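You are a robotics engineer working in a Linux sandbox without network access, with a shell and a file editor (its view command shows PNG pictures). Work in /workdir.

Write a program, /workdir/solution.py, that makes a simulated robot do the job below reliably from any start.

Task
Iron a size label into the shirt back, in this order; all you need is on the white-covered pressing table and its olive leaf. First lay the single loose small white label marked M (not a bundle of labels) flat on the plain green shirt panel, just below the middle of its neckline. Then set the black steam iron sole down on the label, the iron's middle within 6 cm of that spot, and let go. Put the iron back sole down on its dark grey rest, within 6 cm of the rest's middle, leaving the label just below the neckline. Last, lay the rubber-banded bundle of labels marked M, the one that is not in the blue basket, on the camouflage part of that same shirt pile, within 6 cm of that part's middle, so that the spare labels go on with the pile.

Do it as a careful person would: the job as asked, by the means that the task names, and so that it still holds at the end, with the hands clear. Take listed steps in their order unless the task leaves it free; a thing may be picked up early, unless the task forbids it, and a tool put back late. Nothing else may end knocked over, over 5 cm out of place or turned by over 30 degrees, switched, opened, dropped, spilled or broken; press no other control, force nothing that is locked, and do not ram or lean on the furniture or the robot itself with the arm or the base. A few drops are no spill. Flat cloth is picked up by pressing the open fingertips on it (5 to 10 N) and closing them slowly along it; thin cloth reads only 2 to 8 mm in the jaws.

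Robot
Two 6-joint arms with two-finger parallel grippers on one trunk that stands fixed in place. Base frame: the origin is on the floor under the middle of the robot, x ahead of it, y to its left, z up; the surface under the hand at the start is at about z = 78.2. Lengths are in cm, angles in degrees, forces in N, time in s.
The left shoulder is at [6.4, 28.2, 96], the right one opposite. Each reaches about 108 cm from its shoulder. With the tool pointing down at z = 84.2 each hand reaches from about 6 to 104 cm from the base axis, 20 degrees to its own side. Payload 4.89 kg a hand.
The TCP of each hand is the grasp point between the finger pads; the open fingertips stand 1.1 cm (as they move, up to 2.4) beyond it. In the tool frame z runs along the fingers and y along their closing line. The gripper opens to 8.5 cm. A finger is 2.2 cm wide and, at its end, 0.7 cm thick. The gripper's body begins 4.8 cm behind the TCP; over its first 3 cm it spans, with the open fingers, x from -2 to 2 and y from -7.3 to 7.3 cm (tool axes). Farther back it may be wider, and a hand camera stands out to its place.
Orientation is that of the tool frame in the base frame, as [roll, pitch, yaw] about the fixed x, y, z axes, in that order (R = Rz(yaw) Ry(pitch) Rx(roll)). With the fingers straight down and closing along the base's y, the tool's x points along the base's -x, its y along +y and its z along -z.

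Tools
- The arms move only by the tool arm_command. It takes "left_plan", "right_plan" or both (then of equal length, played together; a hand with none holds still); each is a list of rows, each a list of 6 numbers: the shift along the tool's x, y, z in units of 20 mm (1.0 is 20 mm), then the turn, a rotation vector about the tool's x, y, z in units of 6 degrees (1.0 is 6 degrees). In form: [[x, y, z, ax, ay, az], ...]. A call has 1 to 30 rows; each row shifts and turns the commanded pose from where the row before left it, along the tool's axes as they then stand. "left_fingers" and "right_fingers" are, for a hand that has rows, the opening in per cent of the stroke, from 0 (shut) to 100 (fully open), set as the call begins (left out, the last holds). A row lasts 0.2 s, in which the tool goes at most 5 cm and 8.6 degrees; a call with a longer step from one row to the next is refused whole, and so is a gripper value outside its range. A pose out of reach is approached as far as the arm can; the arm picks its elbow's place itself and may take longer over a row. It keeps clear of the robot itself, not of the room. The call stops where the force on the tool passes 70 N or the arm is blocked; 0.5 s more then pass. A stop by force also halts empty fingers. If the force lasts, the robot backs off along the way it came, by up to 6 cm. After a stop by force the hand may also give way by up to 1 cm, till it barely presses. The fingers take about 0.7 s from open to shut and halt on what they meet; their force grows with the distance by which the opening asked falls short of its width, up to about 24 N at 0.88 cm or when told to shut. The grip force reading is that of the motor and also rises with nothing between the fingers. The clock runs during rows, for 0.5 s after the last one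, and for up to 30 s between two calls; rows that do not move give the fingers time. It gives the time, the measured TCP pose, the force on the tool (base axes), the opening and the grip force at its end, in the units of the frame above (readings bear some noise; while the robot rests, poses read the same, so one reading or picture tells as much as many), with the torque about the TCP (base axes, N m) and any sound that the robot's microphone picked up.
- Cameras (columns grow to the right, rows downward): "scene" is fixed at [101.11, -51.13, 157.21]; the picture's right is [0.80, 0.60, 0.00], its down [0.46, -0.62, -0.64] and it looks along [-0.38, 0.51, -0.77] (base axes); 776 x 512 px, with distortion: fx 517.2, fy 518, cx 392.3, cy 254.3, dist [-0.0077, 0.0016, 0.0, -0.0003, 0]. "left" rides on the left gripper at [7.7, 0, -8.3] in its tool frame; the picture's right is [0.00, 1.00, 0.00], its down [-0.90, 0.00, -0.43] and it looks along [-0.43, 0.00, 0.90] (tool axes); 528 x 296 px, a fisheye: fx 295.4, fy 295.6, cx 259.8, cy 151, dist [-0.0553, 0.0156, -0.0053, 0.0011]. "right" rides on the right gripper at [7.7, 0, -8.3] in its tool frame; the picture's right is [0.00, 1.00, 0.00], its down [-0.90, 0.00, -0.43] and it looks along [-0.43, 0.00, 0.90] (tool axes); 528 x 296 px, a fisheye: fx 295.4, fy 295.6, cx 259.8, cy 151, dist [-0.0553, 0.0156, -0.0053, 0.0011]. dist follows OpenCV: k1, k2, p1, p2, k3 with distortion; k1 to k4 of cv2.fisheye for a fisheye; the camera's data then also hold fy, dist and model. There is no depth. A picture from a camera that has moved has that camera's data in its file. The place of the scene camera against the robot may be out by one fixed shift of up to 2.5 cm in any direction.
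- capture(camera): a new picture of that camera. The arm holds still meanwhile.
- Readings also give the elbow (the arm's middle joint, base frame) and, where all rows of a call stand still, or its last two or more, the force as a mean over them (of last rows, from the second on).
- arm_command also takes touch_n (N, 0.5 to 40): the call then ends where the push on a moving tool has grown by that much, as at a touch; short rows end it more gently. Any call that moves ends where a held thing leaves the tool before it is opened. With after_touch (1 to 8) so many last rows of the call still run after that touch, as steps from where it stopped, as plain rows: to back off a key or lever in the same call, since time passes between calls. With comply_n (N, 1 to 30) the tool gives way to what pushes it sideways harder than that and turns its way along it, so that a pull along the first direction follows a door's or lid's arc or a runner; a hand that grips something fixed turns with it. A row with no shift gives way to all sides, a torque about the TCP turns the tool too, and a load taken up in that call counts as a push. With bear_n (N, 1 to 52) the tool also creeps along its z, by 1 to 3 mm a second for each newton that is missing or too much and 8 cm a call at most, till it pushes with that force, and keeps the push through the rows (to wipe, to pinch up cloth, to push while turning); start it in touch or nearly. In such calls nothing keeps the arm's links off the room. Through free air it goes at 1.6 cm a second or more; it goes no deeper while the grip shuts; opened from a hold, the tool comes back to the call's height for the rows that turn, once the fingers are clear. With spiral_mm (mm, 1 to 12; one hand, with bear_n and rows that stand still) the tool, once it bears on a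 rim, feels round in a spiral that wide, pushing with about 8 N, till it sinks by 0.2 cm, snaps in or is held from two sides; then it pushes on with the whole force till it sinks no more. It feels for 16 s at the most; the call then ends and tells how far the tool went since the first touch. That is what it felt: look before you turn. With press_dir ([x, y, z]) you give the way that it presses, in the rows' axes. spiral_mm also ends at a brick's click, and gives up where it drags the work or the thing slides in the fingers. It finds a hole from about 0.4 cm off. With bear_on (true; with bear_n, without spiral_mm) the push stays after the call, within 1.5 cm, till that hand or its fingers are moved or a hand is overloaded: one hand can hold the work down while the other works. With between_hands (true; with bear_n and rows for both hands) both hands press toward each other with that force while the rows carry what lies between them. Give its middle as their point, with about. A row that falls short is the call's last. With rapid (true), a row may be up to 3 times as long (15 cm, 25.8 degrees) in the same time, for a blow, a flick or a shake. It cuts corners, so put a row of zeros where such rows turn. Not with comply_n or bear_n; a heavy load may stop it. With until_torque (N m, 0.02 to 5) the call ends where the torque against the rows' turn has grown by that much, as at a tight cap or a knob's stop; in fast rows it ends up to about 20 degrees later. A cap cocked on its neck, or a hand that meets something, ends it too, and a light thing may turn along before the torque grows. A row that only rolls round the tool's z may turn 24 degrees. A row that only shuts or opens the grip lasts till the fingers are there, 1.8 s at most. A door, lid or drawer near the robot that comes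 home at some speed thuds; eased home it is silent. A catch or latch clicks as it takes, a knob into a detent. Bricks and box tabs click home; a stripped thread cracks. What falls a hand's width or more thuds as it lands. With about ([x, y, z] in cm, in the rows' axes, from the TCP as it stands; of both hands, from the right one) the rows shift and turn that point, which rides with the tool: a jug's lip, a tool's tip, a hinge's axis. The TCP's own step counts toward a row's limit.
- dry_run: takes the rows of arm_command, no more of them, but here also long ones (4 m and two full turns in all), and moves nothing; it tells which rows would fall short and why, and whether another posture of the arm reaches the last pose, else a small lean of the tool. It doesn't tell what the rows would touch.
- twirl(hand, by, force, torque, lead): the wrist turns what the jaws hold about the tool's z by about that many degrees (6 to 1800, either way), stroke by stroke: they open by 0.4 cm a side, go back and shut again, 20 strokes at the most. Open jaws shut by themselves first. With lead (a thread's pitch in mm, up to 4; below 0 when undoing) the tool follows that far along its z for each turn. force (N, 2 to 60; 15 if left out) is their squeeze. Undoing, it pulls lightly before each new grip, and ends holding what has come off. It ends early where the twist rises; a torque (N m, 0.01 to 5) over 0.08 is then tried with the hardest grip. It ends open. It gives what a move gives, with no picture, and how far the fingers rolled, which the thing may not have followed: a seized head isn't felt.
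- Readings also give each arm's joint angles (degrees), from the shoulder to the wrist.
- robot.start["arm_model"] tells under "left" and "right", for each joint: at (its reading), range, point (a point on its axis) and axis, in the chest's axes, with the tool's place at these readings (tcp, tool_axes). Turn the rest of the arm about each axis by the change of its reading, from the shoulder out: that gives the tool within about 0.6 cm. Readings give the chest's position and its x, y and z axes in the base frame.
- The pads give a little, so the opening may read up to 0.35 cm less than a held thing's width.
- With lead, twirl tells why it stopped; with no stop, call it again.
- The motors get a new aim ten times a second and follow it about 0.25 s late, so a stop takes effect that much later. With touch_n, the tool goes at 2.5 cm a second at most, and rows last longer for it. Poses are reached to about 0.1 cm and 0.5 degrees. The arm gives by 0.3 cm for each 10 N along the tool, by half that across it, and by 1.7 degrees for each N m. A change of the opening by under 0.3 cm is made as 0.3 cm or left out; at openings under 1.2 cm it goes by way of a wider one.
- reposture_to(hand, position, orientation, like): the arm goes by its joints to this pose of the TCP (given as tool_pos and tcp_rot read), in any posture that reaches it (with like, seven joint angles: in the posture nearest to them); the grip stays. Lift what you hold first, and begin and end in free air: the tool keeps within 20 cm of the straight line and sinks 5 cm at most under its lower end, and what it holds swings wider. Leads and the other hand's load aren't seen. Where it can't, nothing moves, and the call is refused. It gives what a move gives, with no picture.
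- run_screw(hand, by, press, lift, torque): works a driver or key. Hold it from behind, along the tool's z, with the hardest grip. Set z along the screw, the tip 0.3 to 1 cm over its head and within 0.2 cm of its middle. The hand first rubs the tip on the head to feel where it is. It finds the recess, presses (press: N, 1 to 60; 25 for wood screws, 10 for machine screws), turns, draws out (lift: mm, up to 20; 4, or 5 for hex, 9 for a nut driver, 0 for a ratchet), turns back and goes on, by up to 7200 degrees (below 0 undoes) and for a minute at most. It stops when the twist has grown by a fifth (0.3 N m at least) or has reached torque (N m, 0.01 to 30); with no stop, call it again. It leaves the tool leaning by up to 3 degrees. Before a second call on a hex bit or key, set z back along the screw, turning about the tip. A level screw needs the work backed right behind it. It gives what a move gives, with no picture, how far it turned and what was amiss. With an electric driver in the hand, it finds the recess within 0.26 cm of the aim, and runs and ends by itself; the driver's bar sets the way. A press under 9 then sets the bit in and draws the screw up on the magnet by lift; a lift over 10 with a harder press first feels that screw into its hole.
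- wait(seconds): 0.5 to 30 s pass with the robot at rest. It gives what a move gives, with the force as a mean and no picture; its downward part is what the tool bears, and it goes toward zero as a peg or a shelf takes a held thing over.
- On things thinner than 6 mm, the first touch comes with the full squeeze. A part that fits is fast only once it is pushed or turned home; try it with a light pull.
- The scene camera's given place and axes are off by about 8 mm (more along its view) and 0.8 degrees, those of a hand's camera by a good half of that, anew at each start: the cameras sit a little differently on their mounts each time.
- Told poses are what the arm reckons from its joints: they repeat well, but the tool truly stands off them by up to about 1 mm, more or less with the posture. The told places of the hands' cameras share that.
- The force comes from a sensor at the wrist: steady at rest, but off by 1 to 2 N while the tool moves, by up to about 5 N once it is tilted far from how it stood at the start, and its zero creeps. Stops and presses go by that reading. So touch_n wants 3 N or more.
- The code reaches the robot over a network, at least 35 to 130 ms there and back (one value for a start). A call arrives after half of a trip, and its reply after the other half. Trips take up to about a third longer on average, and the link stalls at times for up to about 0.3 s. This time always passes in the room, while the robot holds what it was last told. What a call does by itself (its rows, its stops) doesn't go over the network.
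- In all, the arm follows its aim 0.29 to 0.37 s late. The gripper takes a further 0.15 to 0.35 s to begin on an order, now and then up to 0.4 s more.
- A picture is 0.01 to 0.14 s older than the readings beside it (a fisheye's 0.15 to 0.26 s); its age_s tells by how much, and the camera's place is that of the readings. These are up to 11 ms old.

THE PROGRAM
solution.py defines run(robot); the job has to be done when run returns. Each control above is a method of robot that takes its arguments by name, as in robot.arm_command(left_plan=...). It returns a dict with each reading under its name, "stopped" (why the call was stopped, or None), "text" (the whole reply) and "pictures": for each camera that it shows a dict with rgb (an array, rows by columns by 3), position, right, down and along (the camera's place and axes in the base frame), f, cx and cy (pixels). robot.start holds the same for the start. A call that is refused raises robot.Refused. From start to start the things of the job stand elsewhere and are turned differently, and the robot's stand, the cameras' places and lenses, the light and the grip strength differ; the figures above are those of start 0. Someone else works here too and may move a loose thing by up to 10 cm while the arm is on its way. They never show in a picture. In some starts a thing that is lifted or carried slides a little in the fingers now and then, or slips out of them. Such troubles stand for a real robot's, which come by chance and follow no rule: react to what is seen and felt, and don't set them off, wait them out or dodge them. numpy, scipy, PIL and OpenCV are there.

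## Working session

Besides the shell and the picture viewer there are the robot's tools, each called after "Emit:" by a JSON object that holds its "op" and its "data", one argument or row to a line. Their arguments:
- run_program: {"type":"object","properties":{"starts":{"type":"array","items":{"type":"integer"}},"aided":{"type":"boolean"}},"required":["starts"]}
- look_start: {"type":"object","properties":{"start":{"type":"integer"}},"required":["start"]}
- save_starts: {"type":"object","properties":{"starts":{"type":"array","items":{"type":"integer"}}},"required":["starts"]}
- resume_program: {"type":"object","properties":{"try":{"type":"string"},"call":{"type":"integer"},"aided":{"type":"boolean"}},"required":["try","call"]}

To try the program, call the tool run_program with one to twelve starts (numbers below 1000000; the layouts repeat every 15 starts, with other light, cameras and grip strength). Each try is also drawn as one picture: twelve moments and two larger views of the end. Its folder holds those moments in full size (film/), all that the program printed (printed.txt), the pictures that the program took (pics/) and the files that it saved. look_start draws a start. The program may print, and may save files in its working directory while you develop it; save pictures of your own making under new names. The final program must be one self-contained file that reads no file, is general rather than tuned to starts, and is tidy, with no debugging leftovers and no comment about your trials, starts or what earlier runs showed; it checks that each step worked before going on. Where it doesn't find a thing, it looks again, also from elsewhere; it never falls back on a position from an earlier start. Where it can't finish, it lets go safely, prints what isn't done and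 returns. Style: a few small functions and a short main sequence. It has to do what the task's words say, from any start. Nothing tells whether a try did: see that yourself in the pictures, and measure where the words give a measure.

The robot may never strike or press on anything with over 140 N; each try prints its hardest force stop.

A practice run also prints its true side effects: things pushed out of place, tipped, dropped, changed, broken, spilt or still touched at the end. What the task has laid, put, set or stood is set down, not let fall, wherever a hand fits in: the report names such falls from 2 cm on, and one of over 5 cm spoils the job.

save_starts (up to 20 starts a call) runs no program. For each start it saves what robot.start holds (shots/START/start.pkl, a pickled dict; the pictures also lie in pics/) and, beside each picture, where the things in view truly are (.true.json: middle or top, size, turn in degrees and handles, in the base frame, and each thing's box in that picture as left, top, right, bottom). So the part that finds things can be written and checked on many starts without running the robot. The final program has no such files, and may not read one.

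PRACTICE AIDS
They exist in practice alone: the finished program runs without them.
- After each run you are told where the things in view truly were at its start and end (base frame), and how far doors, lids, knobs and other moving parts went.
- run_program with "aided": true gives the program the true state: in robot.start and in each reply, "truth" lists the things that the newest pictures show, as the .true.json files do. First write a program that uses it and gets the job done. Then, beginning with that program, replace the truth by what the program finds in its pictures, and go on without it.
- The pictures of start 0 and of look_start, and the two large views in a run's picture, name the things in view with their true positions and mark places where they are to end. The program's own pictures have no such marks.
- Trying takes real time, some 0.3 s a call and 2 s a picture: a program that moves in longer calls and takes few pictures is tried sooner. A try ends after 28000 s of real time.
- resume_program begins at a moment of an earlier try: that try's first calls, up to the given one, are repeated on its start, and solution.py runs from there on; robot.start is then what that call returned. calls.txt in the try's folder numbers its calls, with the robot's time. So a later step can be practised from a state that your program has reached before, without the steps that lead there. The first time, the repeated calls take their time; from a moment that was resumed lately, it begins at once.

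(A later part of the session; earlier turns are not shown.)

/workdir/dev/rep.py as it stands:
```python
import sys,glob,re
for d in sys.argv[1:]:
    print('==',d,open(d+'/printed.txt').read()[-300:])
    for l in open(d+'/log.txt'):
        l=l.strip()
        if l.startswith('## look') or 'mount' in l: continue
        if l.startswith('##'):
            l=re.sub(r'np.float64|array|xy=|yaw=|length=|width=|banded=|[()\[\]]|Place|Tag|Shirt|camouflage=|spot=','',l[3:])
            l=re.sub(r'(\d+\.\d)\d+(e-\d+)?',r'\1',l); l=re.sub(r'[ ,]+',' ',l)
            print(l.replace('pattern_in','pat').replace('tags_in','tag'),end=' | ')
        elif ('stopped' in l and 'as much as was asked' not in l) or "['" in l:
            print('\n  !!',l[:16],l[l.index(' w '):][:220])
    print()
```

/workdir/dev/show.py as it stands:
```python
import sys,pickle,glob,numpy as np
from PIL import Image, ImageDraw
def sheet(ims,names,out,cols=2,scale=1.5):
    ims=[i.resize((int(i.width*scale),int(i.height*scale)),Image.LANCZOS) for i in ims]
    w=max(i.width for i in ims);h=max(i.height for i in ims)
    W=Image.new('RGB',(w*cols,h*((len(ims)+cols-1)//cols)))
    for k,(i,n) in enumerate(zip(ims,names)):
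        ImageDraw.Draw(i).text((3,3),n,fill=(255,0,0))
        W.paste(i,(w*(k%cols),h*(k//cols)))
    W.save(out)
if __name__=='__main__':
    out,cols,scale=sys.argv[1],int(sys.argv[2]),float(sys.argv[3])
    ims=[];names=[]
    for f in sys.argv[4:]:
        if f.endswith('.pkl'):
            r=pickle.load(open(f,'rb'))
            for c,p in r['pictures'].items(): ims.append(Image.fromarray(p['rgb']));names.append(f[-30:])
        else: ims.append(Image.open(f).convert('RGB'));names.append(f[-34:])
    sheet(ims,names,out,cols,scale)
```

Emit:
{"op": "run_program", "data": {
  "starts": [100,101,102,103,104,109]
}}

```text
start 100: the program ran to its end; ended at 229 s after 161 calls; force stops 0; side effects: none; picture: runs/013_start100/film.png
truly, at the start (base frame, cm): size label middle [38.0, 10.0, 78.0], its own corners [[35.0, 11.2, 78.0], [38.9, 6.9, 78.0], [41.0, 8.8, 78.0], [37.1, 13.1, 78.0]], 100% lying open; panel neck area top [80.0, 21.3, 78.0], turned -90.0 degrees; steam iron middle [81.2, -21.0, 86.3], turned 17.0 degrees; pressing table top [96.0, 35.0, 78.0], turned -90.0 degrees; iron rest middle [81.6, -20.6, 78.6], turned -82.0 degrees; rubber-banded label bundle middle [25.8, -1.6, 78.8], turned -105.0 degrees; iron heat dial middle [78.7, -17.6, 87.1], turned to 180.0 degrees (shut 0.0, open 240.0); steam button middle [83.5, -14.6, 91.8], slid to -0.0 (shut 0.0, open 0.4); shirt back panel middle [67.7, 22.7, 78.0], its own corners [[47.9, 51.2, 78.0], [50.4, -7.3, 78.0], [85.4, -3.6, 78.0], [82.6, 51.3, 78.0]], 100% lying open; shirt back panel middle [67.3, 21.8, 78.2], its own corners [[48.4, 49.3, 78.2], [49.9, -6.2, 78.2], [84.6, -3.8, 78.2], [77.6, 41.3, 78.3]], 100% lying open; shirt back panel middle [67.9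, 21.1, 78.1], its own corners [[49.2, 50.6, 78.1], [50.1, -9.2, 78.0], [85.5, -6.1, 78.0], [83.1, 49.2, 78.1]], 100% lying open; shirt back panel middle [59.0, 20.9, 78.3], its own corners [[49.4, 49.8, 78.3], [50.0, -7.5, 78.2], [53.8, -5.6, 78.4], [61.1, 37.0, 78.5]], 57% lying open; loose paper leaf middle [82.6, -21.5, 78.1], its own corners [[67.4, -13.7, 78.1], [68.6, -31.3, 78.1], [97.7, -29.3, 78.1], [96.6, -11.8, 78.2]], 100% lying open; loose paper leaf middle [82.6, -20.9, 78.1], its own corners [[67.6, -12.2, 78.1], [68.4, -30.9, 78.0], [97.6, -29.7, 78.1], [96.8, -10.9, 78.1]], 100% lying open; loose paper leaf middle [82.6, -20.3, 78.0], its own corners [[67.3, -11.4, 78.1], [68.8, -31.4, 78.0], [97.9, -29.2, 78.0], [96.4, -9.3, 78.0]], 100% lying open; loose paper leaf middle [82.6, -19.8, 78.0], its own corners [[67.4, -10.1, 78.0], [68.6, -31.1, 78.0], [97.8, -29.5, 78.0], [96.6, -8.5, 78.0]], 100% lying open
truly, at the end (base frame, cm): size label middle [79.9, 22.7, 78.3], its own corners [[78.5, 25.6, 78.3], [78.5, 19.9, 78.3], [81.3, 19.9, 78.3], [81.3, 25.6, 78.3]], 99% lying open; panel neck area top [80.0, 21.3, 78.0], turned -90.0 degrees; steam iron middle [80.3, -22.8, 86.3], turned 7.0 degrees; pressing table top [96.0, 35.0, 78.0], turned -90.0 degrees; iron rest middle [81.4, -20.9, 78.6], turned -83.0 degrees; rubber-banded label bundle middle [59.3, 18.7, 79.2], turned -107.0 degrees; looped cloth scrap middle [61.0, 63.7, 78.5]; bundle ticket middle [61.6, 66.9, 78.0], its own corners [[58.1, 68.5, 78.0], [59.1, 64.0, 78.0], [65.1, 65.4, 78.0], [64.1, 69.9, 78.0]], 100% lying open; iron cord middle [44.3, -72.7, 77.4]; uncut label strip middle [56.5, -39.4, 75.0], its own corners [[25.6, -37.1, 75.0], [25.7, -42.9, 75.0], [87.3, -41.8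, 75.0], [87.2, -36.0, 75.0]], 100% lying open; iron plug middle [48.0, -92.7, 97.0], turned 180.0 degrees; iron mains switch middle [59.0, -92.3, 96.9], turned to 14.0 degrees (shut -14.0, open 14.0)
truly, parts that move: iron heat dial turns from 0 (shut) to 240 (open) degrees: 180 at the start, 180 to 180 on the way, 180 at the end; steam button slides from 0 (shut) to 4 (open) mm: -0 at the start, -0 to -0 on the way, -0 at the end; binder clip handle turns from 0 (shut) to 36 (open) degrees: -0 at the start, -0 to -0 on the way, -0 at the end; lighter trigger slides from 0 (shut) to 5 (open) mm: -0 at the start, -0 to -0 on the way, -0 at the end; split ring turns from -85 (shut) to 85 (open) degrees: -20.4 at the start, -20.4 to -20.4 on the way, -20.4 at the end; iron mains switch turns from -14 (shut) to 14 (open) degrees: 14 at the start, 14 to 14 on the way, 14 at the end

start 101: the program ran to its end; ended at 221 s after 156 calls; force stops 0; side effects: none; picture: runs/013_start101/film.png
truly, at the start (base frame, cm): size label middle [38.0, 10.0, 78.0], its own corners [[35.0, 11.2, 78.0], [38.9, 6.9, 78.0], [41.0, 8.8, 78.0], [37.1, 13.1, 78.0]], 100% lying open; panel neck area top [80.0, 21.3, 78.0], turned -90.0 degrees; steam iron middle [81.2, -21.0, 86.3], turned 17.0 degrees; pressing table top [96.0, 35.0, 78.0], turned -90.0 degrees; iron rest middle [81.6, -20.6, 78.6], turned -82.0 degrees; rubber-banded label bundle middle [27.1, -22.0, 78.8], turned 118.0 degrees; shirt back panel middle [59.0, 20.9, 78.3], its own corners [[49.4, 49.8, 78.3], [50.0, -7.5, 78.2], [53.8, -5.6, 78.4], [61.1, 37.0, 78.5]], 57% lying open; shirt back panel middle [67.3, 21.8, 78.2], its own corners [[48.4, 49.3, 78.2], [49.9, -6.2,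 78.2], [84.6, -3.8, 78.2], [77.6, 41.3, 78.3]], 100% lying open; shirt back panel middle [67.7, 22.7, 78.0], its own corners [[47.9, 51.2, 78.0], [50.4, -7.3, 78.0], [85.4, -3.6, 78.0], [82.6, 51.3, 78.0]], 100% lying open; shirt back panel middle [67.9, 21.1, 78.1], its own corners [[49.2, 50.6, 78.1], [50.1, -9.2, 78.0], [85.5, -6.1, 78.0], [83.1, 49.2, 78.1]], 100% lying open; iron heat dial middle [78.7, -17.6, 87.1], turned to 180.0 degrees (shut 0.0, open 240.0); steam button middle [83.5, -14.6, 91.8], slid to -0.0 (shut 0.0, open 0.4); uncut label strip middle [56.6, -40.8, 75.0], its own corners [[26.5, -33.5, 75.0], [25.7, -39.3, 75.0], [86.7, -48.1, 75.0], [87.5, -42.3, 75.0]], 100% lying open; loose paper leaf middle [82.6, -19.8, 78.0], its own corners [[67.4, -10.1, 78.0], [68.6, -31.1, 78.0], [97.8, -29.5, 78.0], [96.6, -8.5, 78.0]], 100% lying open; loose paper leaf middle [82.6, -20.3, 78.0], its own corners [[67.3, -11.4, 78.1], [68.8, -31.4, 78.0], [97.9, -29.2, 78.0], [96.4, -9.3, 78.0]], 100% lying open; loose paper leaf middle [82.6, -20.9, 78.1], its own corners [[67.6, -12.2, 78.1], [68.4, -30.9, 78.0], [97.6, -29.7, 78.1], [96.8, -10.9, 78.1]], 100% lying open
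truly, at the end (base frame, cm): size label middle [80.4, 23.0, 78.3], its own corners [[78.9, 25.8, 78.3], [79.0, 20.1, 78.3], [81.8, 20.2, 78.3], [81.7, 25.9, 78.3]], 100% lying open; panel neck area top [80.0, 21.3, 78.0], turned -90.0 degrees; steam iron middle [80.2, -22.4, 86.3], turned 7.0 degrees; pressing table top [96.0, 35.0, 78.0], turned -90.0 degrees; iron rest middle [81.4, -20.6, 78.6], turned -83.0 degrees; rubber-banded label bundle middle [59.7, 18.3, 79.2], turned 117.0 degrees; looped cloth scrap middle [61.0, 63.7, 78.5]; bundle ticket middle [61.6, 66.9, 78.0], its own corners [[58.1, 68.5, 78.0], [59.1, 64.0, 78.0], [65.1, 65.4, 78.0], [64.1, 69.9, 78.0]], 100% lying open; iron cord middle [44.8, -72.4, 77.4]; uncut label strip middle [58.0, -38.4, 75.0], its own corners [[27.2, -35.1, 75.0], [27.2, -40.9, 75.0], [88.8, -41.7, 75.0], [88.8, -35.9, 75.0]], 100% lying open; iron plug middle [48.0, -92.7, 97.0], turned 180.0 degrees; iron mains switch middle [59.0, -92.3, 96.9], turned to 14.0 degrees (shut -14.0, open 14.0)
truly, parts that move: iron heat dial turns from 0 (shut) to 240 (open) degrees: 180 at the start, 180 to 180 on the way, 180 at the end; steam button slides from 0 (shut) to 4 (open) mm: -0 at the start, -0 to -0 on the way, -0 at the end; binder clip handle turns from 0 (shut) to 36 (open) degrees: -0 at the start, -0 to -0 on the way, -0 at the end; lighter trigger slides from 0 (shut) to 5 (open) mm: -0 at the start, -0 to -0 on the way, -0 at the end; iron mains switch turns from -14 (shut) to 14 (open) degrees: 14 at the start, 14 to 14 on the way, 14 at the end

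start 102: the program ran to its end; ended at 219 s after 164 calls; force stops 0; side effects: none; picture: runs/013_start102/film.png
truly, at the start (base frame, cm): size label middle [38.0, 10.0, 78.0], its own corners [[35.0, 11.2, 78.0], [38.9, 6.9, 78.0], [41.0, 8.8, 78.0], [37.1, 13.1, 78.0]], 100% lying open; panel neck area top [80.0, 21.3, 78.0], turned -90.0 degrees; steam iron middle [81.2, -21.0, 86.3], turned 17.0 degrees; pressing table top [96.0, 35.0, 78.0], turned -90.0 degrees; iron rest middle [81.6, -20.6, 78.6], turned -82.0 degrees; rubber-banded label bundle middle [26.8, 4.7, 78.8], turned 166.0 degrees; shirt back panel middle [59.0, 20.9, 78.3], its own corners [[49.4, 49.8, 78.3], [50.0, -7.5, 78.2], [53.8, -5.6, 78.4], [61.1, 37.0, 78.5]], 57% lying open; iron heat dial middle [78.7, -17.6, 87.1], turned to 180.0 degrees (shut 0.0, open 240.0); shirt back panel middle [67.3, 21.8, 78.2], its own corners [[48.4, 49.3, 78.2], [49.9, -6.2, 78.2], [84.6, -3.8, 78.2], [77.6, 41.3, 78.3]], 100% lying open; shirt back panel middle [67.7, 22.7, 78.0], its own corners [[47.9, 51.2, 78.0], [50.4, -7.3, 78.0], [85.4, -3.6, 78.0], [82.6, 51.3, 78.0]], 100% lying open; shirt back panel middle [67.9, 21.1, 78.1], its own corners [[49.2, 50.6, 78.1], [50.1, -9.2, 78.0], [85.5, -6.1, 78.0], [83.1, 49.2, 78.1]], 100% lying open; steam button middle [83.5, -14.6, 91.8], slid to -0.0 (shut 0.0, open 0.4); loose paper leaf middle [82.6, -19.8, 78.0], its own corners [[67.4, -10.1, 78.0], [68.6, -31.1, 78.0], [97.8, -29.5, 78.0], [96.6, -8.5, 78.0]], 100% lying open; loose paper leaf middle [82.6, -20.3, 78.0], its own corners [[67.3, -11.4, 78.1], [68.8, -31.4, 78.0], [97.9, -29.2, 78.0], [96.4, -9.3, 78.0]], 100% lying open; loose paper leaf middle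 [82.6, -20.9, 78.1], its own corners [[67.6, -12.2, 78.1], [68.4, -30.9, 78.0], [97.6, -29.7, 78.1], [96.8, -10.9, 78.1]], 100% lying open; loose paper leaf middle [82.6, -21.5, 78.1], its own corners [[67.4, -13.7, 78.1], [68.6, -31.3, 78.1], [97.7, -29.3, 78.1], [96.6, -11.8, 78.2]], 100% lying open
truly, at the end (base frame, cm): size label middle [80.0, 23.0, 78.3], its own corners [[78.5, 25.8, 78.3], [78.6, 20.1, 78.3], [81.4, 20.1, 78.3], [81.3, 25.9, 78.3]], 100% lying open; panel neck area top [80.0, 21.3, 78.0], turned -90.0 degrees; steam iron middle [80.3, -22.4, 86.3], turned 7.0 degrees; pressing table top [96.0, 35.0, 78.0], turned -90.0 degrees; iron rest middle [81.4, -20.8, 78.6], turned -82.0 degrees; rubber-banded label bundle middle [60.0, 18.4, 79.2], turned 165.0 degrees; looped cloth scrap middle [61.0, 63.7, 78.5]; bundle ticket middle [61.6, 66.9, 78.0], its own corners [[58.1, 68.5, 78.0], [59.1, 64.0, 78.0], [65.1, 65.4, 78.0], [64.1, 69.9, 78.0]], 100% lying open; iron cord middle [44.2, -72.7, 77.4]; uncut label strip middle [58.5, -37.4, 75.0], its own corners [[27.6, -35.4, 75.0], [27.8, -41.2, 75.0], [89.4, -39.4, 75.0], [89.2, -33.6, 75.0]], 100% lying open; iron plug middle [48.0, -92.7, 97.0], turned 180.0 degrees; iron mains switch middle [59.0, -92.3, 96.9], turned to 14.0 degrees (shut -14.0, open 14.0)
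truly, parts that move: iron heat dial turns from 0 (shut) to 240 (open) degrees: 180 at the start, 180 to 180 on the way, 180 at the end; steam button slides from 0 (shut) to 4 (open) mm: -0 at the start, -0 to -0 on the way, -0 at the end; binder clip handle turns from 0 (shut) to 36 (open) degrees: -0 at the start, -0 to -0 on the way, -0 at the end; iron mains switch turns from -14 (shut) to 14 (open) degrees: 14 at the start, 14 to 14 on the way, 14 at the end

start 103: the program ran to its end; ended at 219 s after 159 calls; force stops 0; side effects: none; picture: runs/013_start103/film.png
truly, at the start (base frame, cm): size label middle [38.0, 10.0, 78.0], its own corners [[35.0, 11.2, 78.0], [38.9, 6.9, 78.0], [41.0, 8.8, 78.0], [37.1, 13.1, 78.0]], 100% lying open; panel neck area top [80.0, 21.3, 78.0], turned -90.0 degrees; steam iron middle [81.2, -21.0, 86.3], turned 17.0 degrees; pressing table top [96.0, 35.0, 78.0], turned -90.0 degrees; iron rest middle [81.6, -20.6, 78.6], turned -82.0 degrees; rubber-banded label bundle middle [41.6, 3.3, 78.8], turned -121.0 degrees; iron heat dial middle [78.7, -17.6, 87.1], turned to 180.0 degrees (shut 0.0, open 240.0); steam button middle [83.5, -14.6, 91.8], slid to -0.0 (shut 0.0, open 0.4); shirt back panel middle [59.0, 20.9, 78.3], its own corners [[49.4, 49.8, 78.3], [50.0, -7.5, 78.2], [53.8, -5.6, 78.4], [61.1, 37.0, 78.5]], 57% lying open; shirt back panel middle [67.7, 22.7, 78.0], its own corners [[47.9, 51.2, 78.0], [50.4, -7.3, 78.0], [85.4, -3.6, 78.0], [82.6, 51.3, 78.0]], 100% lying open; shirt back panel middle [67.3, 21.8, 78.2], its own corners [[48.4, 49.3, 78.2], [49.9, -6.2, 78.2], [84.6, -3.8, 78.2], [77.6, 41.3, 78.3]], 100% lying open; shirt back panel middle [67.9, 21.1,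 78.1], its own corners [[49.2, 50.6, 78.1], [50.1, -9.2, 78.0], [85.5, -6.1, 78.0], [83.1, 49.2, 78.1]], 100% lying open; loose paper leaf middle [82.6, -20.9, 78.1], its own corners [[67.6, -12.2, 78.1], [68.4, -30.9, 78.0], [97.6, -29.7, 78.1], [96.8, -10.9, 78.1]], 100% lying open; loose paper leaf middle [82.6, -20.3, 78.0], its own corners [[67.3, -11.4, 78.1], [68.8, -31.4, 78.0], [97.9, -29.2, 78.0], [96.4, -9.3, 78.0]], 100% lying open; loose paper leaf middle [82.6, -21.5, 78.1], its own corners [[67.4, -13.7, 78.1], [68.6, -31.3, 78.1], [97.7, -29.3, 78.1], [96.6, -11.8, 78.2]], 100% lying open; loose paper leaf middle [82.6, -19.8, 78.0], its own corners [[67.4, -10.1, 78.0], [68.6, -31.1, 78.0], [97.8, -29.5, 78.0], [96.6, -8.5, 78.0]], 100% lying open
truly, at the end (base frame, cm): size label middle [80.2, 22.2, 78.3], its own corners [[78.7, 25.0, 78.3], [78.8, 19.2, 78.3], [81.6, 19.3, 78.3], [81.5, 25.1, 78.3]], 100% lying open; panel neck area top [80.0, 21.3, 78.0], turned -90.0 degrees; steam iron middle [80.4, -22.5, 86.3], turned 7.0 degrees; pressing table top [96.0, 35.0, 78.0], turned -90.0 degrees; iron rest middle [81.6, -20.8, 78.6], turned -82.0 degrees; rubber-banded label bundle middle [59.7, 18.7, 79.2], turned -123.0 degrees; looped cloth scrap middle [61.0, 63.7, 78.5]; bundle ticket middle [61.6, 66.9, 78.0], its own corners [[58.1, 68.5, 78.0], [59.1, 64.0, 78.0], [65.1, 65.4, 78.0], [64.1, 69.9, 78.0]], 100% lying open; iron cord middle [44.5, -72.8, 77.4]; uncut label strip middle [56.2, -39.2, 75.0], its own corners [[25.3, -38.7, 75.0], [25.7, -44.5, 75.0], [87.1, -39.8, 75.0], [86.7, -34.0, 75.0]], 100% lying open; iron plug middle [48.0, -92.7, 97.0], turned 180.0 degrees; iron mains switch middle [59.0, -92.3, 96.9], turned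 to 14.0 degrees (shut -14.0, open 14.0)
truly, parts that move: iron heat dial turns from 0 (shut) to 240 (open) degrees: 180 at the start, 180 to 180 on the way, 180 at the end; steam button slides from 0 (shut) to 4 (open) mm: -0 at the start, -0 to -0 on the way, -0 at the end; binder clip handle turns from 0 (shut) to 36 (open) degrees: -0 at the start, -0 to -0 on the way, -0 at the end; lighter trigger slides from 0 (shut) to 5 (open) mm: -0 at the start, -0 to -0 on the way, -0 at the end; iron mains switch turns from -14 (shut) to 14 (open) degrees: 14 at the start, 14 to 14 on the way, 14 at the end

start 104: the program ran to its end; ended at 207 s after 160 calls; force stops 0; side effects: none; picture: runs/013_start104/film.png
truly, at the start (base frame, cm): size label middle [38.0, 5.0, 78.0], its own corners [[35.0, 6.2, 78.0], [38.9, 1.9, 78.0], [41.0, 3.8, 78.0], [37.1, 8.1, 78.0]], 100% lying open; panel neck area top [80.0, 16.3, 78.0], turned -90.0 degrees; steam iron middle [81.2, -26.0, 86.3], turned 17.0 degrees; pressing table top [96.0, 30.0, 78.0], turned -90.0 degrees; iron rest middle [81.6, -25.6, 78.6], turned -82.0 degrees; rubber-banded label bundle middle [32.0, -14.1, 78.8], turned 163.0 degrees; iron heat dial middle [78.7, -22.6, 87.1], turned to 180.0 degrees (shut 0.0, open 240.0); steam button middle [83.5, -19.6, 91.8], slid to -0.0 (shut 0.0, open 0.4); shirt back panel middle [59.0, 15.9, 78.3], its own corners [[49.4, 44.8, 78.3], [50.0, -12.5, 78.2], [53.8, -10.6, 78.4], [61.1, 32.0, 78.5]], 57% lying open; shirt back panel middle [67.3, 16.8, 78.2], its own corners [[48.4, 44.3, 78.2], [49.9, -11.2, 78.2], [84.6, -8.8, 78.2], [77.6, 36.3, 78.3]], 100% lying open; shirt back panel middle [67.7, 17.7, 78.0], its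 own corners [[47.9, 46.2, 78.0], [50.4, -12.3, 78.0], [85.4, -8.6, 78.0], [82.6, 46.3, 78.0]], 100% lying open; shirt back panel middle [67.9, 16.1, 78.1], its own corners [[49.2, 45.6, 78.1], [50.1, -14.2, 78.0], [85.5, -11.1, 78.0], [83.1, 44.2, 78.1]], 100% lying open; loose paper leaf middle [82.6, -26.5, 78.1], its own corners [[67.4, -18.7, 78.1], [68.6, -36.3, 78.1], [97.7, -34.3, 78.1], [96.6, -16.8, 78.2]], 100% lying open; loose paper leaf middle [82.6, -25.9, 78.1], its own corners [[67.6, -17.2, 78.1], [68.4, -35.9, 78.0], [97.6, -34.7, 78.1], [96.8, -15.9, 78.1]], 100% lying open; loose paper leaf middle [82.6, -25.3, 78.0], its own corners [[67.3, -16.4, 78.1], [68.8, -36.4, 78.0], [97.9, -34.2, 78.0], [96.4, -14.3, 78.0]], 100% lying open; uncut label strip middle [56.6, -45.8, 75.0], its own corners [[26.5, -38.5, 75.0], [25.7, -44.3, 75.0], [86.7, -53.1, 75.0], [87.5, -47.3, 75.0]], 100% lying open
truly, at the end (base frame, cm): size label middle [80.1, 18.0, 78.3], its own corners [[78.7, 20.9, 78.3], [78.7, 15.1, 78.3], [81.5, 15.1, 78.3], [81.5, 20.9, 78.3]], 100% lying open; panel neck area top [80.0, 16.3, 78.0], turned -90.0 degrees; steam iron middle [80.2, -27.1, 86.3], turned 7.0 degrees; pressing table top [96.0, 30.0, 78.0], turned -90.0 degrees; iron rest middle [81.7, -25.8, 78.6], turned -82.0 degrees; rubber-banded label bundle middle [59.8, 13.2, 79.2], turned 163.0 degrees; looped cloth scrap middle [61.0, 58.7, 78.5]; bundle ticket middle [61.6, 61.9, 78.0], its own corners [[58.1, 63.5, 78.0], [59.1, 59.0, 78.0], [65.1, 60.4, 78.0], [64.1, 64.9, 78.0]], 100% lying open; uncut label strip middle [58.5, -42.6, 75.0], its own corners [[27.7, -40.5, 75.0], [27.8, -46.3, 75.0], [89.4, -44.6, 75.0], [89.2, -38.9, 75.0]], 100% lying open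; iron cord middle [44.6, -77.3, 77.4]
truly, parts that move: iron heat dial turns from 0 (shut) to 240 (open) degrees: 180 at the start, 180 to 180 on the way, 180 at the end; steam button slides from 0 (shut) to 4 (open) mm: -0 at the start, -0 to -0 on the way, -0 at the end; binder clip handle turns from 0 (shut) to 36 (open) degrees: -0 at the start, -0 to -0 on the way, -0 at the end

start 109: the program ran to its end; ended at 219 s after 175 calls; force stops 0; side effects: none; picture: runs/013_start109/film.png
truly, at the start (base frame, cm): size label middle [43.0, 15.0, 78.0], its own corners [[40.0, 16.2, 78.0], [43.9, 11.9, 78.0], [46.0, 13.8, 78.0], [42.1, 18.1, 78.0]], 100% lying open; panel neck area top [85.0, 26.3, 78.0], turned -90.0 degrees; steam iron middle [86.2, -16.0, 86.3], turned 17.0 degrees; pressing table top [101.0, 40.0, 78.0], turned -90.0 degrees; iron rest middle [86.6, -15.6, 78.6], turned -82.0 degrees; rubber-banded label bundle middle [26.7, -2.8, 78.8], turned 111.0 degrees; shirt back panel middle [64.0, 25.9, 78.3], its own corners [[54.4, 54.8, 78.3], [55.0, -2.5, 78.2], [58.8, -0.6, 78.4], [66.1, 42.0, 78.5]], 57% lying open; shirt back panel middle [72.3, 26.8, 78.2], its own corners [[53.4, 54.3, 78.2], [54.9, -1.2, 78.2], [89.6, 1.2, 78.2], [82.6, 46.3, 78.3]], 100% lying open; shirt back panel middle [72.7, 27.7, 78.0], its own corners [[52.9, 56.2, 78.0], [55.4, -2.3, 78.0], [90.4, 1.4, 78.0], [87.6, 56.3, 78.0]], 100% lying open; shirt back panel middle [72.9, 26.1, 78.1], its own corners [[54.2, 55.6, 78.1], [55.1, -4.2, 78.0], [90.5, -1.1, 78.0], [88.1, 54.2, 78.1]], 100% lying open; iron heat dial middle [83.7, -12.6, 87.1], turned to 180.0 degrees (shut 0.0, open 240.0); steam button middle [88.5, -9.6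, 91.8], slid to -0.0 (shut 0.0, open 0.4); uncut label strip middle [61.6, -35.8, 75.0], its own corners [[31.5, -28.5, 75.0], [30.7, -34.3, 75.0], [91.7, -43.1, 75.0], [92.5, -37.3, 75.0]], 100% lying open; loose paper leaf middle [87.6, -16.5, 78.1], its own corners [[72.4, -8.7, 78.1], [73.6, -26.3, 78.1], [102.7, -24.3, 78.1], [101.6, -6.8, 78.2]], 100% lying open; loose paper leaf middle [87.6, -15.9, 78.1], its own corners [[72.6, -7.2, 78.1], [73.4, -25.9, 78.0], [102.6, -24.7, 78.1], [101.8, -5.9, 78.1]], 100% lying open; loose paper leaf middle [87.6, -15.3, 78.0], its own corners [[72.3, -6.4, 78.1], [73.8, -26.4, 78.0], [102.9, -24.2, 78.0], [101.4, -4.3, 78.0]], 100% lying open
truly, at the end (base frame, cm): size label middle [85.4, 26.6, 78.3], its own corners [[83.8, 29.4, 78.3], [84.2, 23.6, 78.3], [87.0, 23.8, 78.3], [86.6, 29.6, 78.3]], 100% lying open; panel neck area top [85.0, 26.3, 78.0], turned -90.0 degrees; steam iron middle [85.9, -17.4, 86.3], turned 8.0 degrees; pressing table top [101.0, 40.0, 78.0], turned -90.0 degrees; iron rest middle [86.4, -15.8, 78.6], turned -82.0 degrees; rubber-banded label bundle middle [64.9, 22.3, 79.2], turned 110.0 degrees; iron cord middle [49.7, -67.7, 77.4]; iron plug middle [53.0, -87.7, 97.0], turned 180.0 degrees; looped cloth scrap middle [66.0, 68.7, 78.5]; iron mains switch middle [64.0, -87.3, 96.9], turned to 14.0 degrees (shut -14.0, open 14.0); uncut label strip middle [59.7, -35.5, 75.0], its own corners [[28.8, -34.3, 75.0], [29.1, -40.1, 75.0], [90.6, -36.6, 75.0], [90.3, -30.8, 75.0]], 100% lying open; bundle ticket middle [66.6, 71.9, 78.0], its own corners [[63.1, 73.5, 78.0], [64.1, 69.0, 78.0], [70.1, 70.4, 78.0], [69.1, 74.9, 78.0]], 100% lying open; shirt back panel middle [64.0, 25.9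, 78.3], its own corners [[54.4, 54.8, 78.3], [55.0, -2.5, 78.2], [58.8, -0.6, 78.4], [66.1, 42.0, 78.5]], 57% lying open
truly, parts that move: iron heat dial turns from 0 (shut) to 240 (open) degrees: 180 at the start, 180 to 180 on the way, 180 at the end; steam button slides from 0 (shut) to 4 (open) mm: -0 at the start, -0 to -0 on the way, -0 at the end; iron mains switch turns from -14 (shut) to 14 (open) degrees: 14 at the start, 14 to 14 on the way, 14 at the end; binder clip handle turns from 0 (shut) to 36 (open) degrees: -0 at the start, -0 to -0 on the way, -0 at the end
```

```bash
cd /workdir; python dev/rep.py runs/013_*
```

```text
== runs/013_start100 
shirt_in 79.7 21.9 1.2 59.2 18.1 | tag 37.5 9.8 -50.1 6.0 3.0 False 20.7 -33.9 0.0 6.6 2.2 False | tag 37.7 9.8 -48.8 5.9 2.9 False | carry_label 79.7 22.0 | tag 80.1 22.6 88.5 5.2 3.1 False | tag 79.9 22.6 88.5 5.7 2.9 False | pat 78.3 -18.5 16.5 z=79.1 | score 0.8 | least_lean 15 | carry_iron 76.9 22.0 41.3 z=78.2 | pat 77.1 21.9 39.5 z=78.2 | score 0.6 | pat 81.0 -20.9 7.0 z=79.1 | score 0.9 | find_rest 81.0 -20.9 7.0 z=79.1 | pat 77.1 22.1 39.5 z=78.2 | score 0.6 | least_lean 15 | carry_iron 78.4 -19.7 7.0 z=79.1 | pat 80.9 -20.9 6.5 z=79.1 | score 0.8 | find_rest 80.9 -20.9 6.5 z=79.1 | pat 77.9 -19.8 6.0 z=79.1 | score 0.8 | shirt_in 79.7 21.9 1.3 59.2 18.1 | tag 79.8 22.6 -90.0 5.7 2.7 False | tag 25.6 -1.7 74.0 5.9 3.1 True | tag 25.6 -2. 73.7 6.1 2.9 True | carry_bundle 59.1 18.2 | tag 59.3 18.7 74.0 5.9 2.9 True | 
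== runs/013_start101 
shirt_in 80.2 22.5 1.9 59.5 18.4 | tag 37.7 10.1 -48.0 5.9 2.9 False | tag 37.8 9.9 -48.5 5.8 2.9 False | carry_label 80.1 22.5 | tag 80.5 23.0 -90.0 5.4 3.1 False | tag 80.3 23.1 -90.0 5.6 2.9 False | pat 78.4 -18.4 17.0 z=79.1 | score 0.7 | least_lean 15 | carry_iron 77.2 22.4 41.4 z=78.2 | pat None | score 0.5 | pat 77.8 22.9 42.0 z=78.2 | score 0.8 | pat 81.1 -20.6 7.5 z=79.1 | score 0.9 | find_rest 81.1 -20.6 7.5 z=79.1 | pat 77.3 22.5 40.0 z=78.2 | score 0.6 | least_lean 15 | carry_iron 78.2 -19.4 7.4 z=79.1 | pat 81.1 -20.5 7.0 z=79.1 | score 0.8 | find_rest 81.1 -20.5 7.0 z=79.1 | pat 77.8 -19.4 7.0 z=79.1 | score 0.8 | shirt_in 80.2 22.5 1.3 59.5 18.4 | tag 80.2 23.1 -90.0 5.7 2.7 False | tag 27.0 -21.7 -62.4 5.8 3.2 True | tag 27.0 -21.6 -63.0 6.1 2.9 True | carry_bundle 59.5 18.5 | tag 59.7 18.3 -62.9 5.9 2.9 True | 
== runs/013_start102 
shirt_in 79.9 22.6 1.9 59.5 18.6 | tag 37.7 10.2 -48.0 6.0 3.0 False | tag 37.8 9.9 -48.0 5.8 2.9 False | carry_label 80.0 22.6  | tag 80.2 22.9 -90.0 5.5 2.9 False | tag 80. 23.0 -88.7 5.6 2.9 False | pat 78.3 -18.5 17.0 z=79.1 | score 0.7 | least_lean 15 | carry_iron 76.6 22.4 41.8 z=78.2 | pat None | score 0.5 | pat 77.2 22.8 42.5 z=78.2 | score 0.8 | pat 80.9 -20.7 7.0 z=79.1 | score 0.8 | find_rest 80.9 -20.7 7.0 z=79.1 | pat 76.8 22.5 39.5 z=78.2 | score 0.6 | least_lean 15 | carry_iron 78.2 -19.3 6.9 z=79.1 | pat 81.0 -20.6 5.0 z=79.1 | score 0.7 | find_rest 81.0 -20.6 5.0 z=79.1 | pat 77.8 -19.4 6.5 z=79.1 | score 0.8 | shirt_in 80.0 22.6 1.9 59.5 18.6 | tag 79.9 23.0 -90.0 5.7 2.7 False | tag 26.3 4.8 -16.6 6.2 3.0 True | tag 26.4 4.9 -14.7 6.1 2.9 True | carry_bundle 59.5 18.6 | tag 59.9 18.4 -14.9 5.9 2.9 True | 
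== runs/013_start103 
shirt_in 79.9 22.6 1.9 59.4 18.3 | tag 37.7 10.1 -45.0 5.9 2.8 False | tag 37.9 10. -47.7 5.8 2.8 False | carry_label 80.0 22.4 | tag 80.3 22.1 -87.0 5.5 3.1 False | tag 80.2 22.1 -88.4 5.7 2.9 False | pat 78.4 -18.7 16.5 z=79.1 | score 0.8 | least_lean 15 | carry_iron 77.1 21.6 40.9 z=78.2 | pat 77.5 21.7 40.5 z=78.2 | score 0.6 | pat 81.2 -21.1 7.5 z=79.1 | score 0.9 | find_rest 81.2 -21.1 7.5 z=79.1 | pat 77.5 21.8 40.5 z=78.2 | score 0.6 | least_lean 15 | carry_iron 78.4 -19.5 7.5 z=79.1 | pat 81.3 -21.1 7.5 z=79.1 | score 0.8 | find_rest 81.3 -21.1 7.5 z=79.1 | pat 78.0 -19.7 6.5 z=79.1 | score 0.8 | shirt_in 79.9 22.6 1.9 59.4 18.3 | tag 80.2 22.1 -87.6 5.8 2.8 False | tag 41.3 2.6 57.2 6.1 3.0 True | tag 41.4 2.9 58.0 6.1 2.9 True | carry_bundle 59.4 18.3 | tag 59.5 18.5 57.8 6.0 2.9 True | 
== runs/013_start104 
shirt_in 80. 18. -1.7 59.4 13.4 | tag 37.7 5.1 -45.0 5.9 3.1 False | tag 37.9 4.8 -48.1 5.8 2.9 False | carry_label 79.9 18.1 | tag 80.2 18.0 -90.0 5.5 3.0 False | tag 80.1 18.0 -90.0 5.7 2.8 False | pat 78.1 -23.7 18.0 z=79.1 | score 0.7 | pat 78.2 -23.5 17.0 z=79.1 | score 0.7 | least_lean 5 | carry_iron 76.9 17.6 39.3 z=78.2 | pat 76.8 17.6 39.0 z=78.2 | score 0.8 | pat 80.7 -25.7 7.5 z=79.1 | score 0.8 | find_rest 80.7 -25.7 7.5 z=79.1 | pat 76.8 17.6 39.0 z=78.2 | score 0.8 | least_lean 10 | carry_iron 77.8 -24.2 7.5 z=79.1 | pat 80.8 -25.7 8.0 z=79.1 | score 0.7 | find_rest 80.8 -25.7 8.0 z=79.1 | pat 77.6 -24.1 6.5 z=79.1 | score 0.7 | shirt_in 79.9 17.5 2.4 59.4 13.4 | tag 80.0 18.0 -88.8 5.8 2.8 False | tag 31.3 -13.9 -18.4 6.0 3.0 True | tag 31.6 -13.9 -17.6 5.9 3.0 True | carry_bundle 59.4 13.2  | tag 59.6 13.0 -17.3 5.9 3.0 True | 
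== runs/013_start109 
shirt_in 85.2 26.9 2.6 64.8 22.5 | tag 42.9 14.5 -47.7 6.0 2.9 False | tag 43.0 14.8 -48.0 5.8 2.9 False | carry_label 85.2 26.9 | tag 85.6 26.5 -86.1 5.4 3.1 False | tag 85.5 26.4 -86.6 5.7 2.9 False | pat 83.6 -13.6 16.5 z=79.1 | score 0.7 | pat 83.4 -13.7 16.5 z=79.1 | score 0.8 | least_lean 30 | carry_iron 82.3 25.8 40.8 z=78.2 | pat 82.8 25.9 40.5 z=78.2 | score 0.8 | pat 86.0 -16.1 8.0 z=79.1 | score 0.8 | find_rest 86.0 -16.1 8.0 z=79.1 | pat 82.8 25.9 41.0 z=78.2 | score 0.8 | least_lean 30 | carry_iron 83.3 -14.7 7.9 z=79.1 | pat 85.7 -16.2 8.5 z=79.1 | score 0.8 | find_rest 85.7 -16.2 8.5 z=79.1 | pat 83.4 -14.7 7.5 z=79.1 | score 0.7 | shirt_in 85.2 26.9 2.4 64.7 22.4 | tag 85.4 26.4 -86.5 5.8 2.8 False | tag 26.5 -3.2 -70.0 5.6 2.8 True | tag 26.6 -2.5 -69.5 5.9 2.9 True | carry_bundle 64.8 22.4 | tag 64.8 22.1 -69.4 5.9 2.9 True | 
```

```bash
cd /workdir; python dev/show.py pics/s.png 3 1.0 runs/013_start100/v02.pkl runs/013_start100/v07.pkl runs/013_start101/v07.pkl runs/013_start101/v08.pkl runs/013_start102/v07.pkl runs/013_start109/v08.pkl runs/013_start100/v04.pkl runs/013_start100/v05.pkl runs/013_start100/v16.pkl
```

```text
(no output)
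```

View /workdir/pics/s.png

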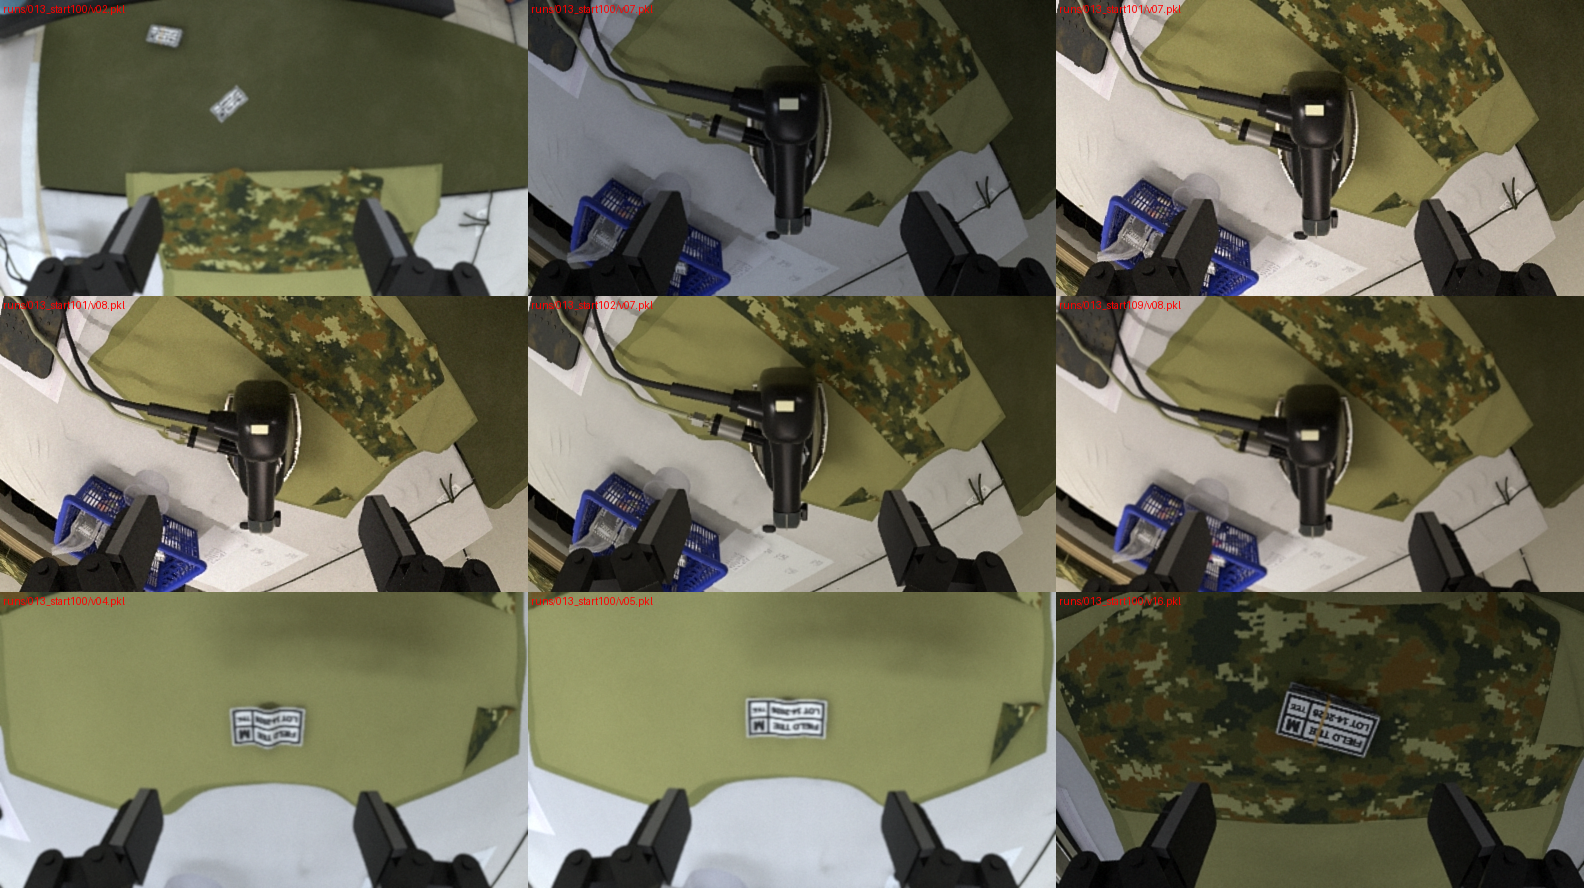

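View /workdir/runs/013_start109/film.png

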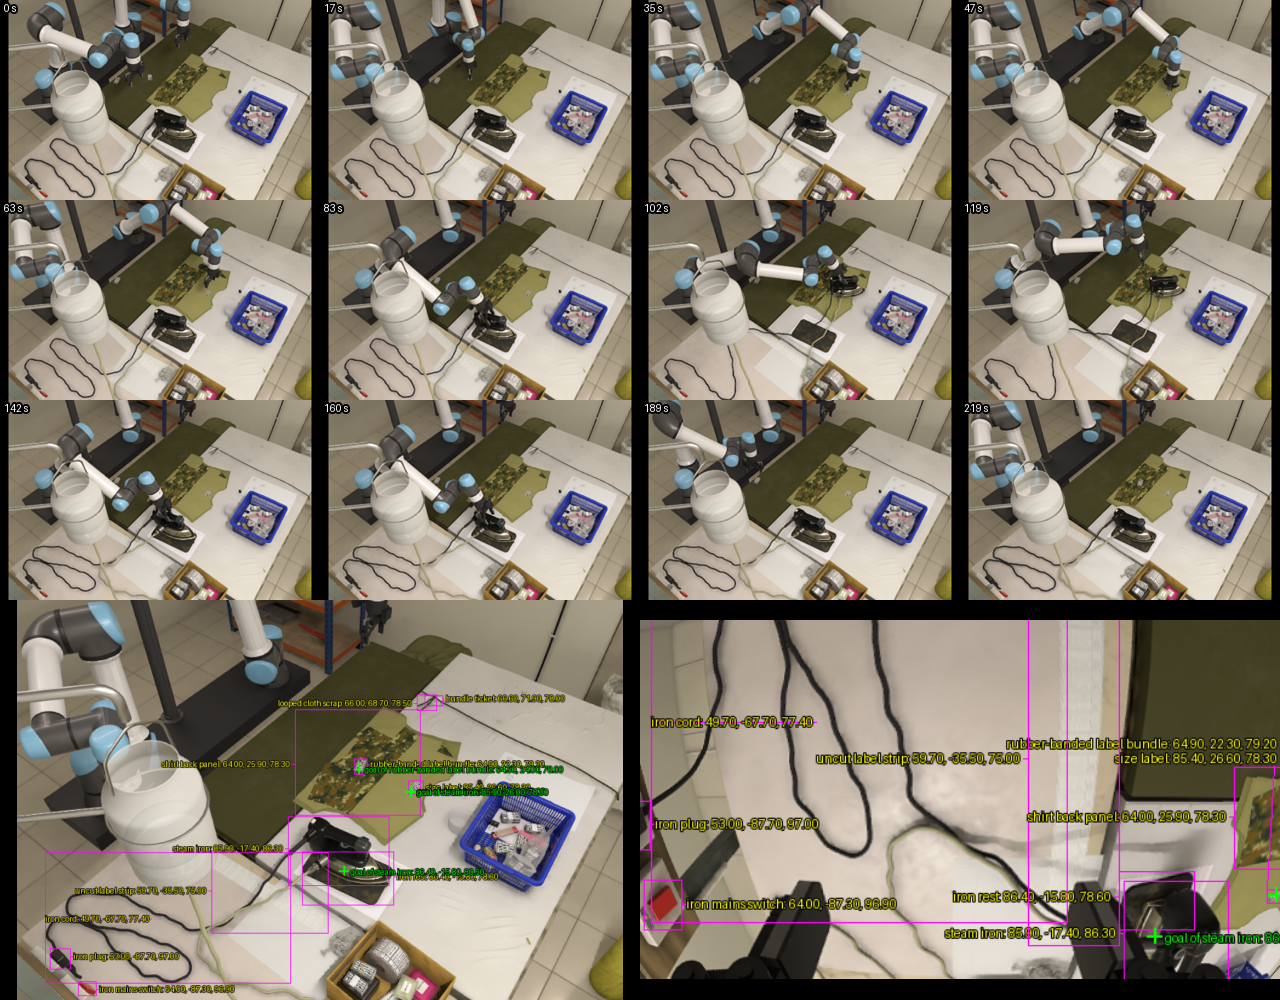

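```bash
cd /workdir; for d in runs/013_*; do echo $d $(grep -E " r 5 0 " $d/log.txt | sed 's/.* w //'); done; python - <<'E'
import json,glob,pickle,numpy as np
N={}
for f in glob.glob('shots/*/pics/000_*.true.json'):
    for t in json.load(open(f))['things']: N.setdefault(t['name'],(f.split('/')[1],t.get('centre',t.get('top')),t.get('size')))
print({k:v for k,v in N.items() if any(w in k for w in('water','tank','bottle','hose','stand','pole','jug','can'))}); print(list(N))
for d in sorted(glob.glob('runs/013_*')):
    o={'left':[],'right':[]}
    for f in sorted(glob.glob(d+'/v*.pkl')):
        (h,p),=pickle.load(open(f,'rb'))['pictures'].items(); b=p['rgb'][...,2]; o[h].append(int(b[b>=np.percentile(b,99.7)].mean()))
    print(d[-3:],o)
E
grep -E " r " runs/013_start109/log.txt | sed -n 8,34p | cut -c1-150
```

```text
runs/013_start100 3.15 41.7 3.19 41.8
runs/013_start101 3.15 40.2 3.19 40.7
runs/013_start102 3.17 26.8 3.19 26.7
runs/013_start103 3.16 23.0 3.16 23.4
runs/013_start104 3.2 30.0 3.2 29.5
runs/013_start109 3.2 26.6 3.2 26.4
{}
['size label', 'panel neck area', 'steam iron', 'pressing table', 'iron rest', 'rubber-banded label bundle', 'shirt back panel', 'iron heat dial', 'steam button', 'uncut label strip', 'loose paper leaf', 'looped cloth scrap', 'eraser', 'bundle ticket', 'output sheet', 'label cup']
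100 {'left': [237, 255, 255, 249, 254, 242, 242], 'right': [163, 162, 161, 157, 175, 167, 154, 200, 155]}
101 {'left': [218, 199, 243, 227, 230, 219, 247], 'right': [255, 231, 234, 233, 229, 250, 247, 249, 255, 228]}
102 {'left': [185, 181, 221, 184, 190, 184, 192], 'right': [217, 211, 216, 209, 198, 234, 229, 189, 254, 183]}
103 {'left': [250, 235, 255, 255, 252, 253, 255], 'right': [204, 190, 192, 187, 201, 203, 187, 218, 185]}
104 {'left': [233, 236, 243, 225, 211, 248, 235], 'right': [247, 255, 253, 254, 255, 255, 253, 235, 255, 232]}
109 {'left': [229, 216, 241, 232, 235, 203, 226], 'right': [234, 246, 212, 240, 223, 241, 243, 239, 248, 209]}
82.8 r 6 None {'touch_n': 10} [82.26, -14.15, 91.09] [180.0, 29.7, -163.5] F [-0.8, -1.2, 0.7] T [0.17, -0.08, 0.07] w 7.52 0.1  
85.7 r 5 0 {} [82.17, -13.98, 91.11] [-179.7, 29.9, -163.1] F [-0.7, 3.4, 0.2] T [0.38, -0.06, 0.14] w 3.2 26.6  
88.5 r 6 None {} [82.23, -14.26, 93.62] [-179.9, 29.7, -163.4] F [-0.5, -0.9, -21.0] T [0.13, 0.07, 0.03] w 3.2 26.7  
93.2 r 20 None {} [81.34, 24.98, 93.81] [-179.9, 30.2, -139.4] F [-0.4, -4.3, -21.0] T [0.01, 0.08, -0.13] w 3.2 26.5  
96.4 r 20 None {'touch_n': 12} [81.33, 25.02, 90.93] [-179.9, 30.2, -139.1] F [-0.3, -1.4, -14.5] T [0.0, 0.09, -0.01] w 3.2 26.7 stopped in row 13 (r
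97.5 r 2 None {} [81.34, 25.03, 90.93] [-179.9, 30.2, -139.1] F [-0.9, -2.1, -17.0] T [0.02, 0.08, 0.0] w 3.2 26.7  
98.6 r 2 None {} [81.32, 25.0, 90.91] [-179.9, 30.5, -139.1] F [-0.1, -0.6, -5.9] T [0.07, 0.1, -0.02] w 3.2 26.9  
99.7 r 2 None {} [81.31, 24.99, 90.9] [180.0, 30.5, -139.2] F [1.2, -0.4, -4.0] T [0.17, 0.02, 0.01] w 3.2 26.5  
100.5 r 1 None {} [81.31, 25.0, 90.88] [180.0, 30.5, -139.2] F [-0.1, -0.9, 0.7] T [0.13, 0.02, -0.02] w 3.2 26.8  
101.6 r 2 None {} [81.33, 25.01, 90.88] [-180.0, 30.8, -139.2] F [0.9, 0.1, 1.2] T [0.24, -0.23, -0.04] w 3.2 26.6  
105.8 r 5 7.5 {} [81.25, 24.92, 90.82] [-180.0, 30.5, -139.2] F [-1.0, -1.7, 1.1] T [0.18, -0.11, 0.03] w 7.52 0.1  
107.0 r 3 None {} [77.51, 21.76, 98.8] [-180.0, 30.5, -139.2] F [-1.0, -1.5, 0.3] T [0.18, -0.14, 0.0] w 7.52 0.1  
109.0 r 4 8.5 {} [69.46, 14.76, 109.07] [180.0, 13.1, -139.2] F [-0.4, -0.6, 0.1] T [0.07, -0.07, -0.03] w 8.52 0.1  
110.2 r 2 None {} [69.46, 14.79, 109.05] [-180.0, 12.9, -139.2] F [-0.6, -0.4, 0.6] T [0.05, -0.08, -0.03] w 8.52 0.0  
113.3 r 9 8.5 {} [80.73, -16.21, 109.06] [179.8, 2.2, -163.5] F [-0.8, 0.0, 0.3] T [0.01, -0.12, -0.02] w 8.52 0.1  
114.4 r 2 None {} [80.75, -16.21, 109.07] [-180.0, 2.2, -163.5] F [0.0, 0.0, 0.1] T [0.0, -0.02, -0.02] w 8.52 0.1  
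117.8 r 9 8.5 {} [69.82, 14.93, 108.96] [-179.9, 12.8, -139.4] F [-1.0, -0.5, 0.9] T [0.05, -0.14, -0.03] w 8.52 0.1  
118.9 r 2 None {} [69.83, 14.91, 108.95] [-179.9, 12.7, -139.3] F [-1.0, -0.8, 0.4] T [0.1, -0.15, -0.02] w 8.52 0.1  
121.4 r 5 7.5 {} [78.83, 22.38, 97.12] [-180.0, 29.8, -139.2] F [-1.0, -2.1, 0.8] T [0.24, -0.12, 0.04] w 7.52 0.1  
122.5 r 2 None {} [78.84, 22.36, 97.14] [-180.0, 30.0, -139.2] F [-0.7, -1.9, 0.4] T [0.23, -0.12, 0.04] w 7.52 0.2  
126.4 r 6 None {'touch_n': 10} [81.86, 25.03, 90.16] [-180.0, 29.9, -139.2] F [-0.2, -1.3, 0.9] T [0.13, -0.01, 0.05] w 7.52 0.2  
128.9 r 5 0 {} [81.75, 25.15, 90.2] [179.9, 29.9, -139.2] F [-3.1, 0.5, 1.2] T [0.23, -0.11, 0.02] w 3.2 26.4  
131.2 r 8 None {} [81.99, 24.92, 93.52] [179.8, 29.8, -139.6] F [-0.7, -3.7, -20.9] T [0.18, -0.03, -0.16] w 3.2 26.4  
134.5 r 13 None {} [59.37, 15.68, 93.67] [-180.0, 30.0, 178.9] F [0.3, -1.0, -21.7] T [0.08, -0.13, 0.38] w 3.2 27.0  
138.6 r 17 None {} [63.57, -17.47, 93.72] [-179.8, 30.2, 177.5] F [-0.3, 0.7, -21.0] T [0.07, 0.01, 0.1] w 3.2 26.8  
142.2 r 10 None {} [81.88, -15.18, 93.78] [179.5, 29.9, -172.3] F [-1.1, -0.9, -21.4] T [0.13, 0.04, -0.04] w 3.2 26.8  
144.4 r 20 None {'touch_n': 12} [81.9, -15.14, 92.44] [179.5, 30.0, -172.2] F [0.0, 0.4, -18.8] T [0.09, 0.08, -0.03] w 3.2 26.6 stopped in row 8 (rig
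```

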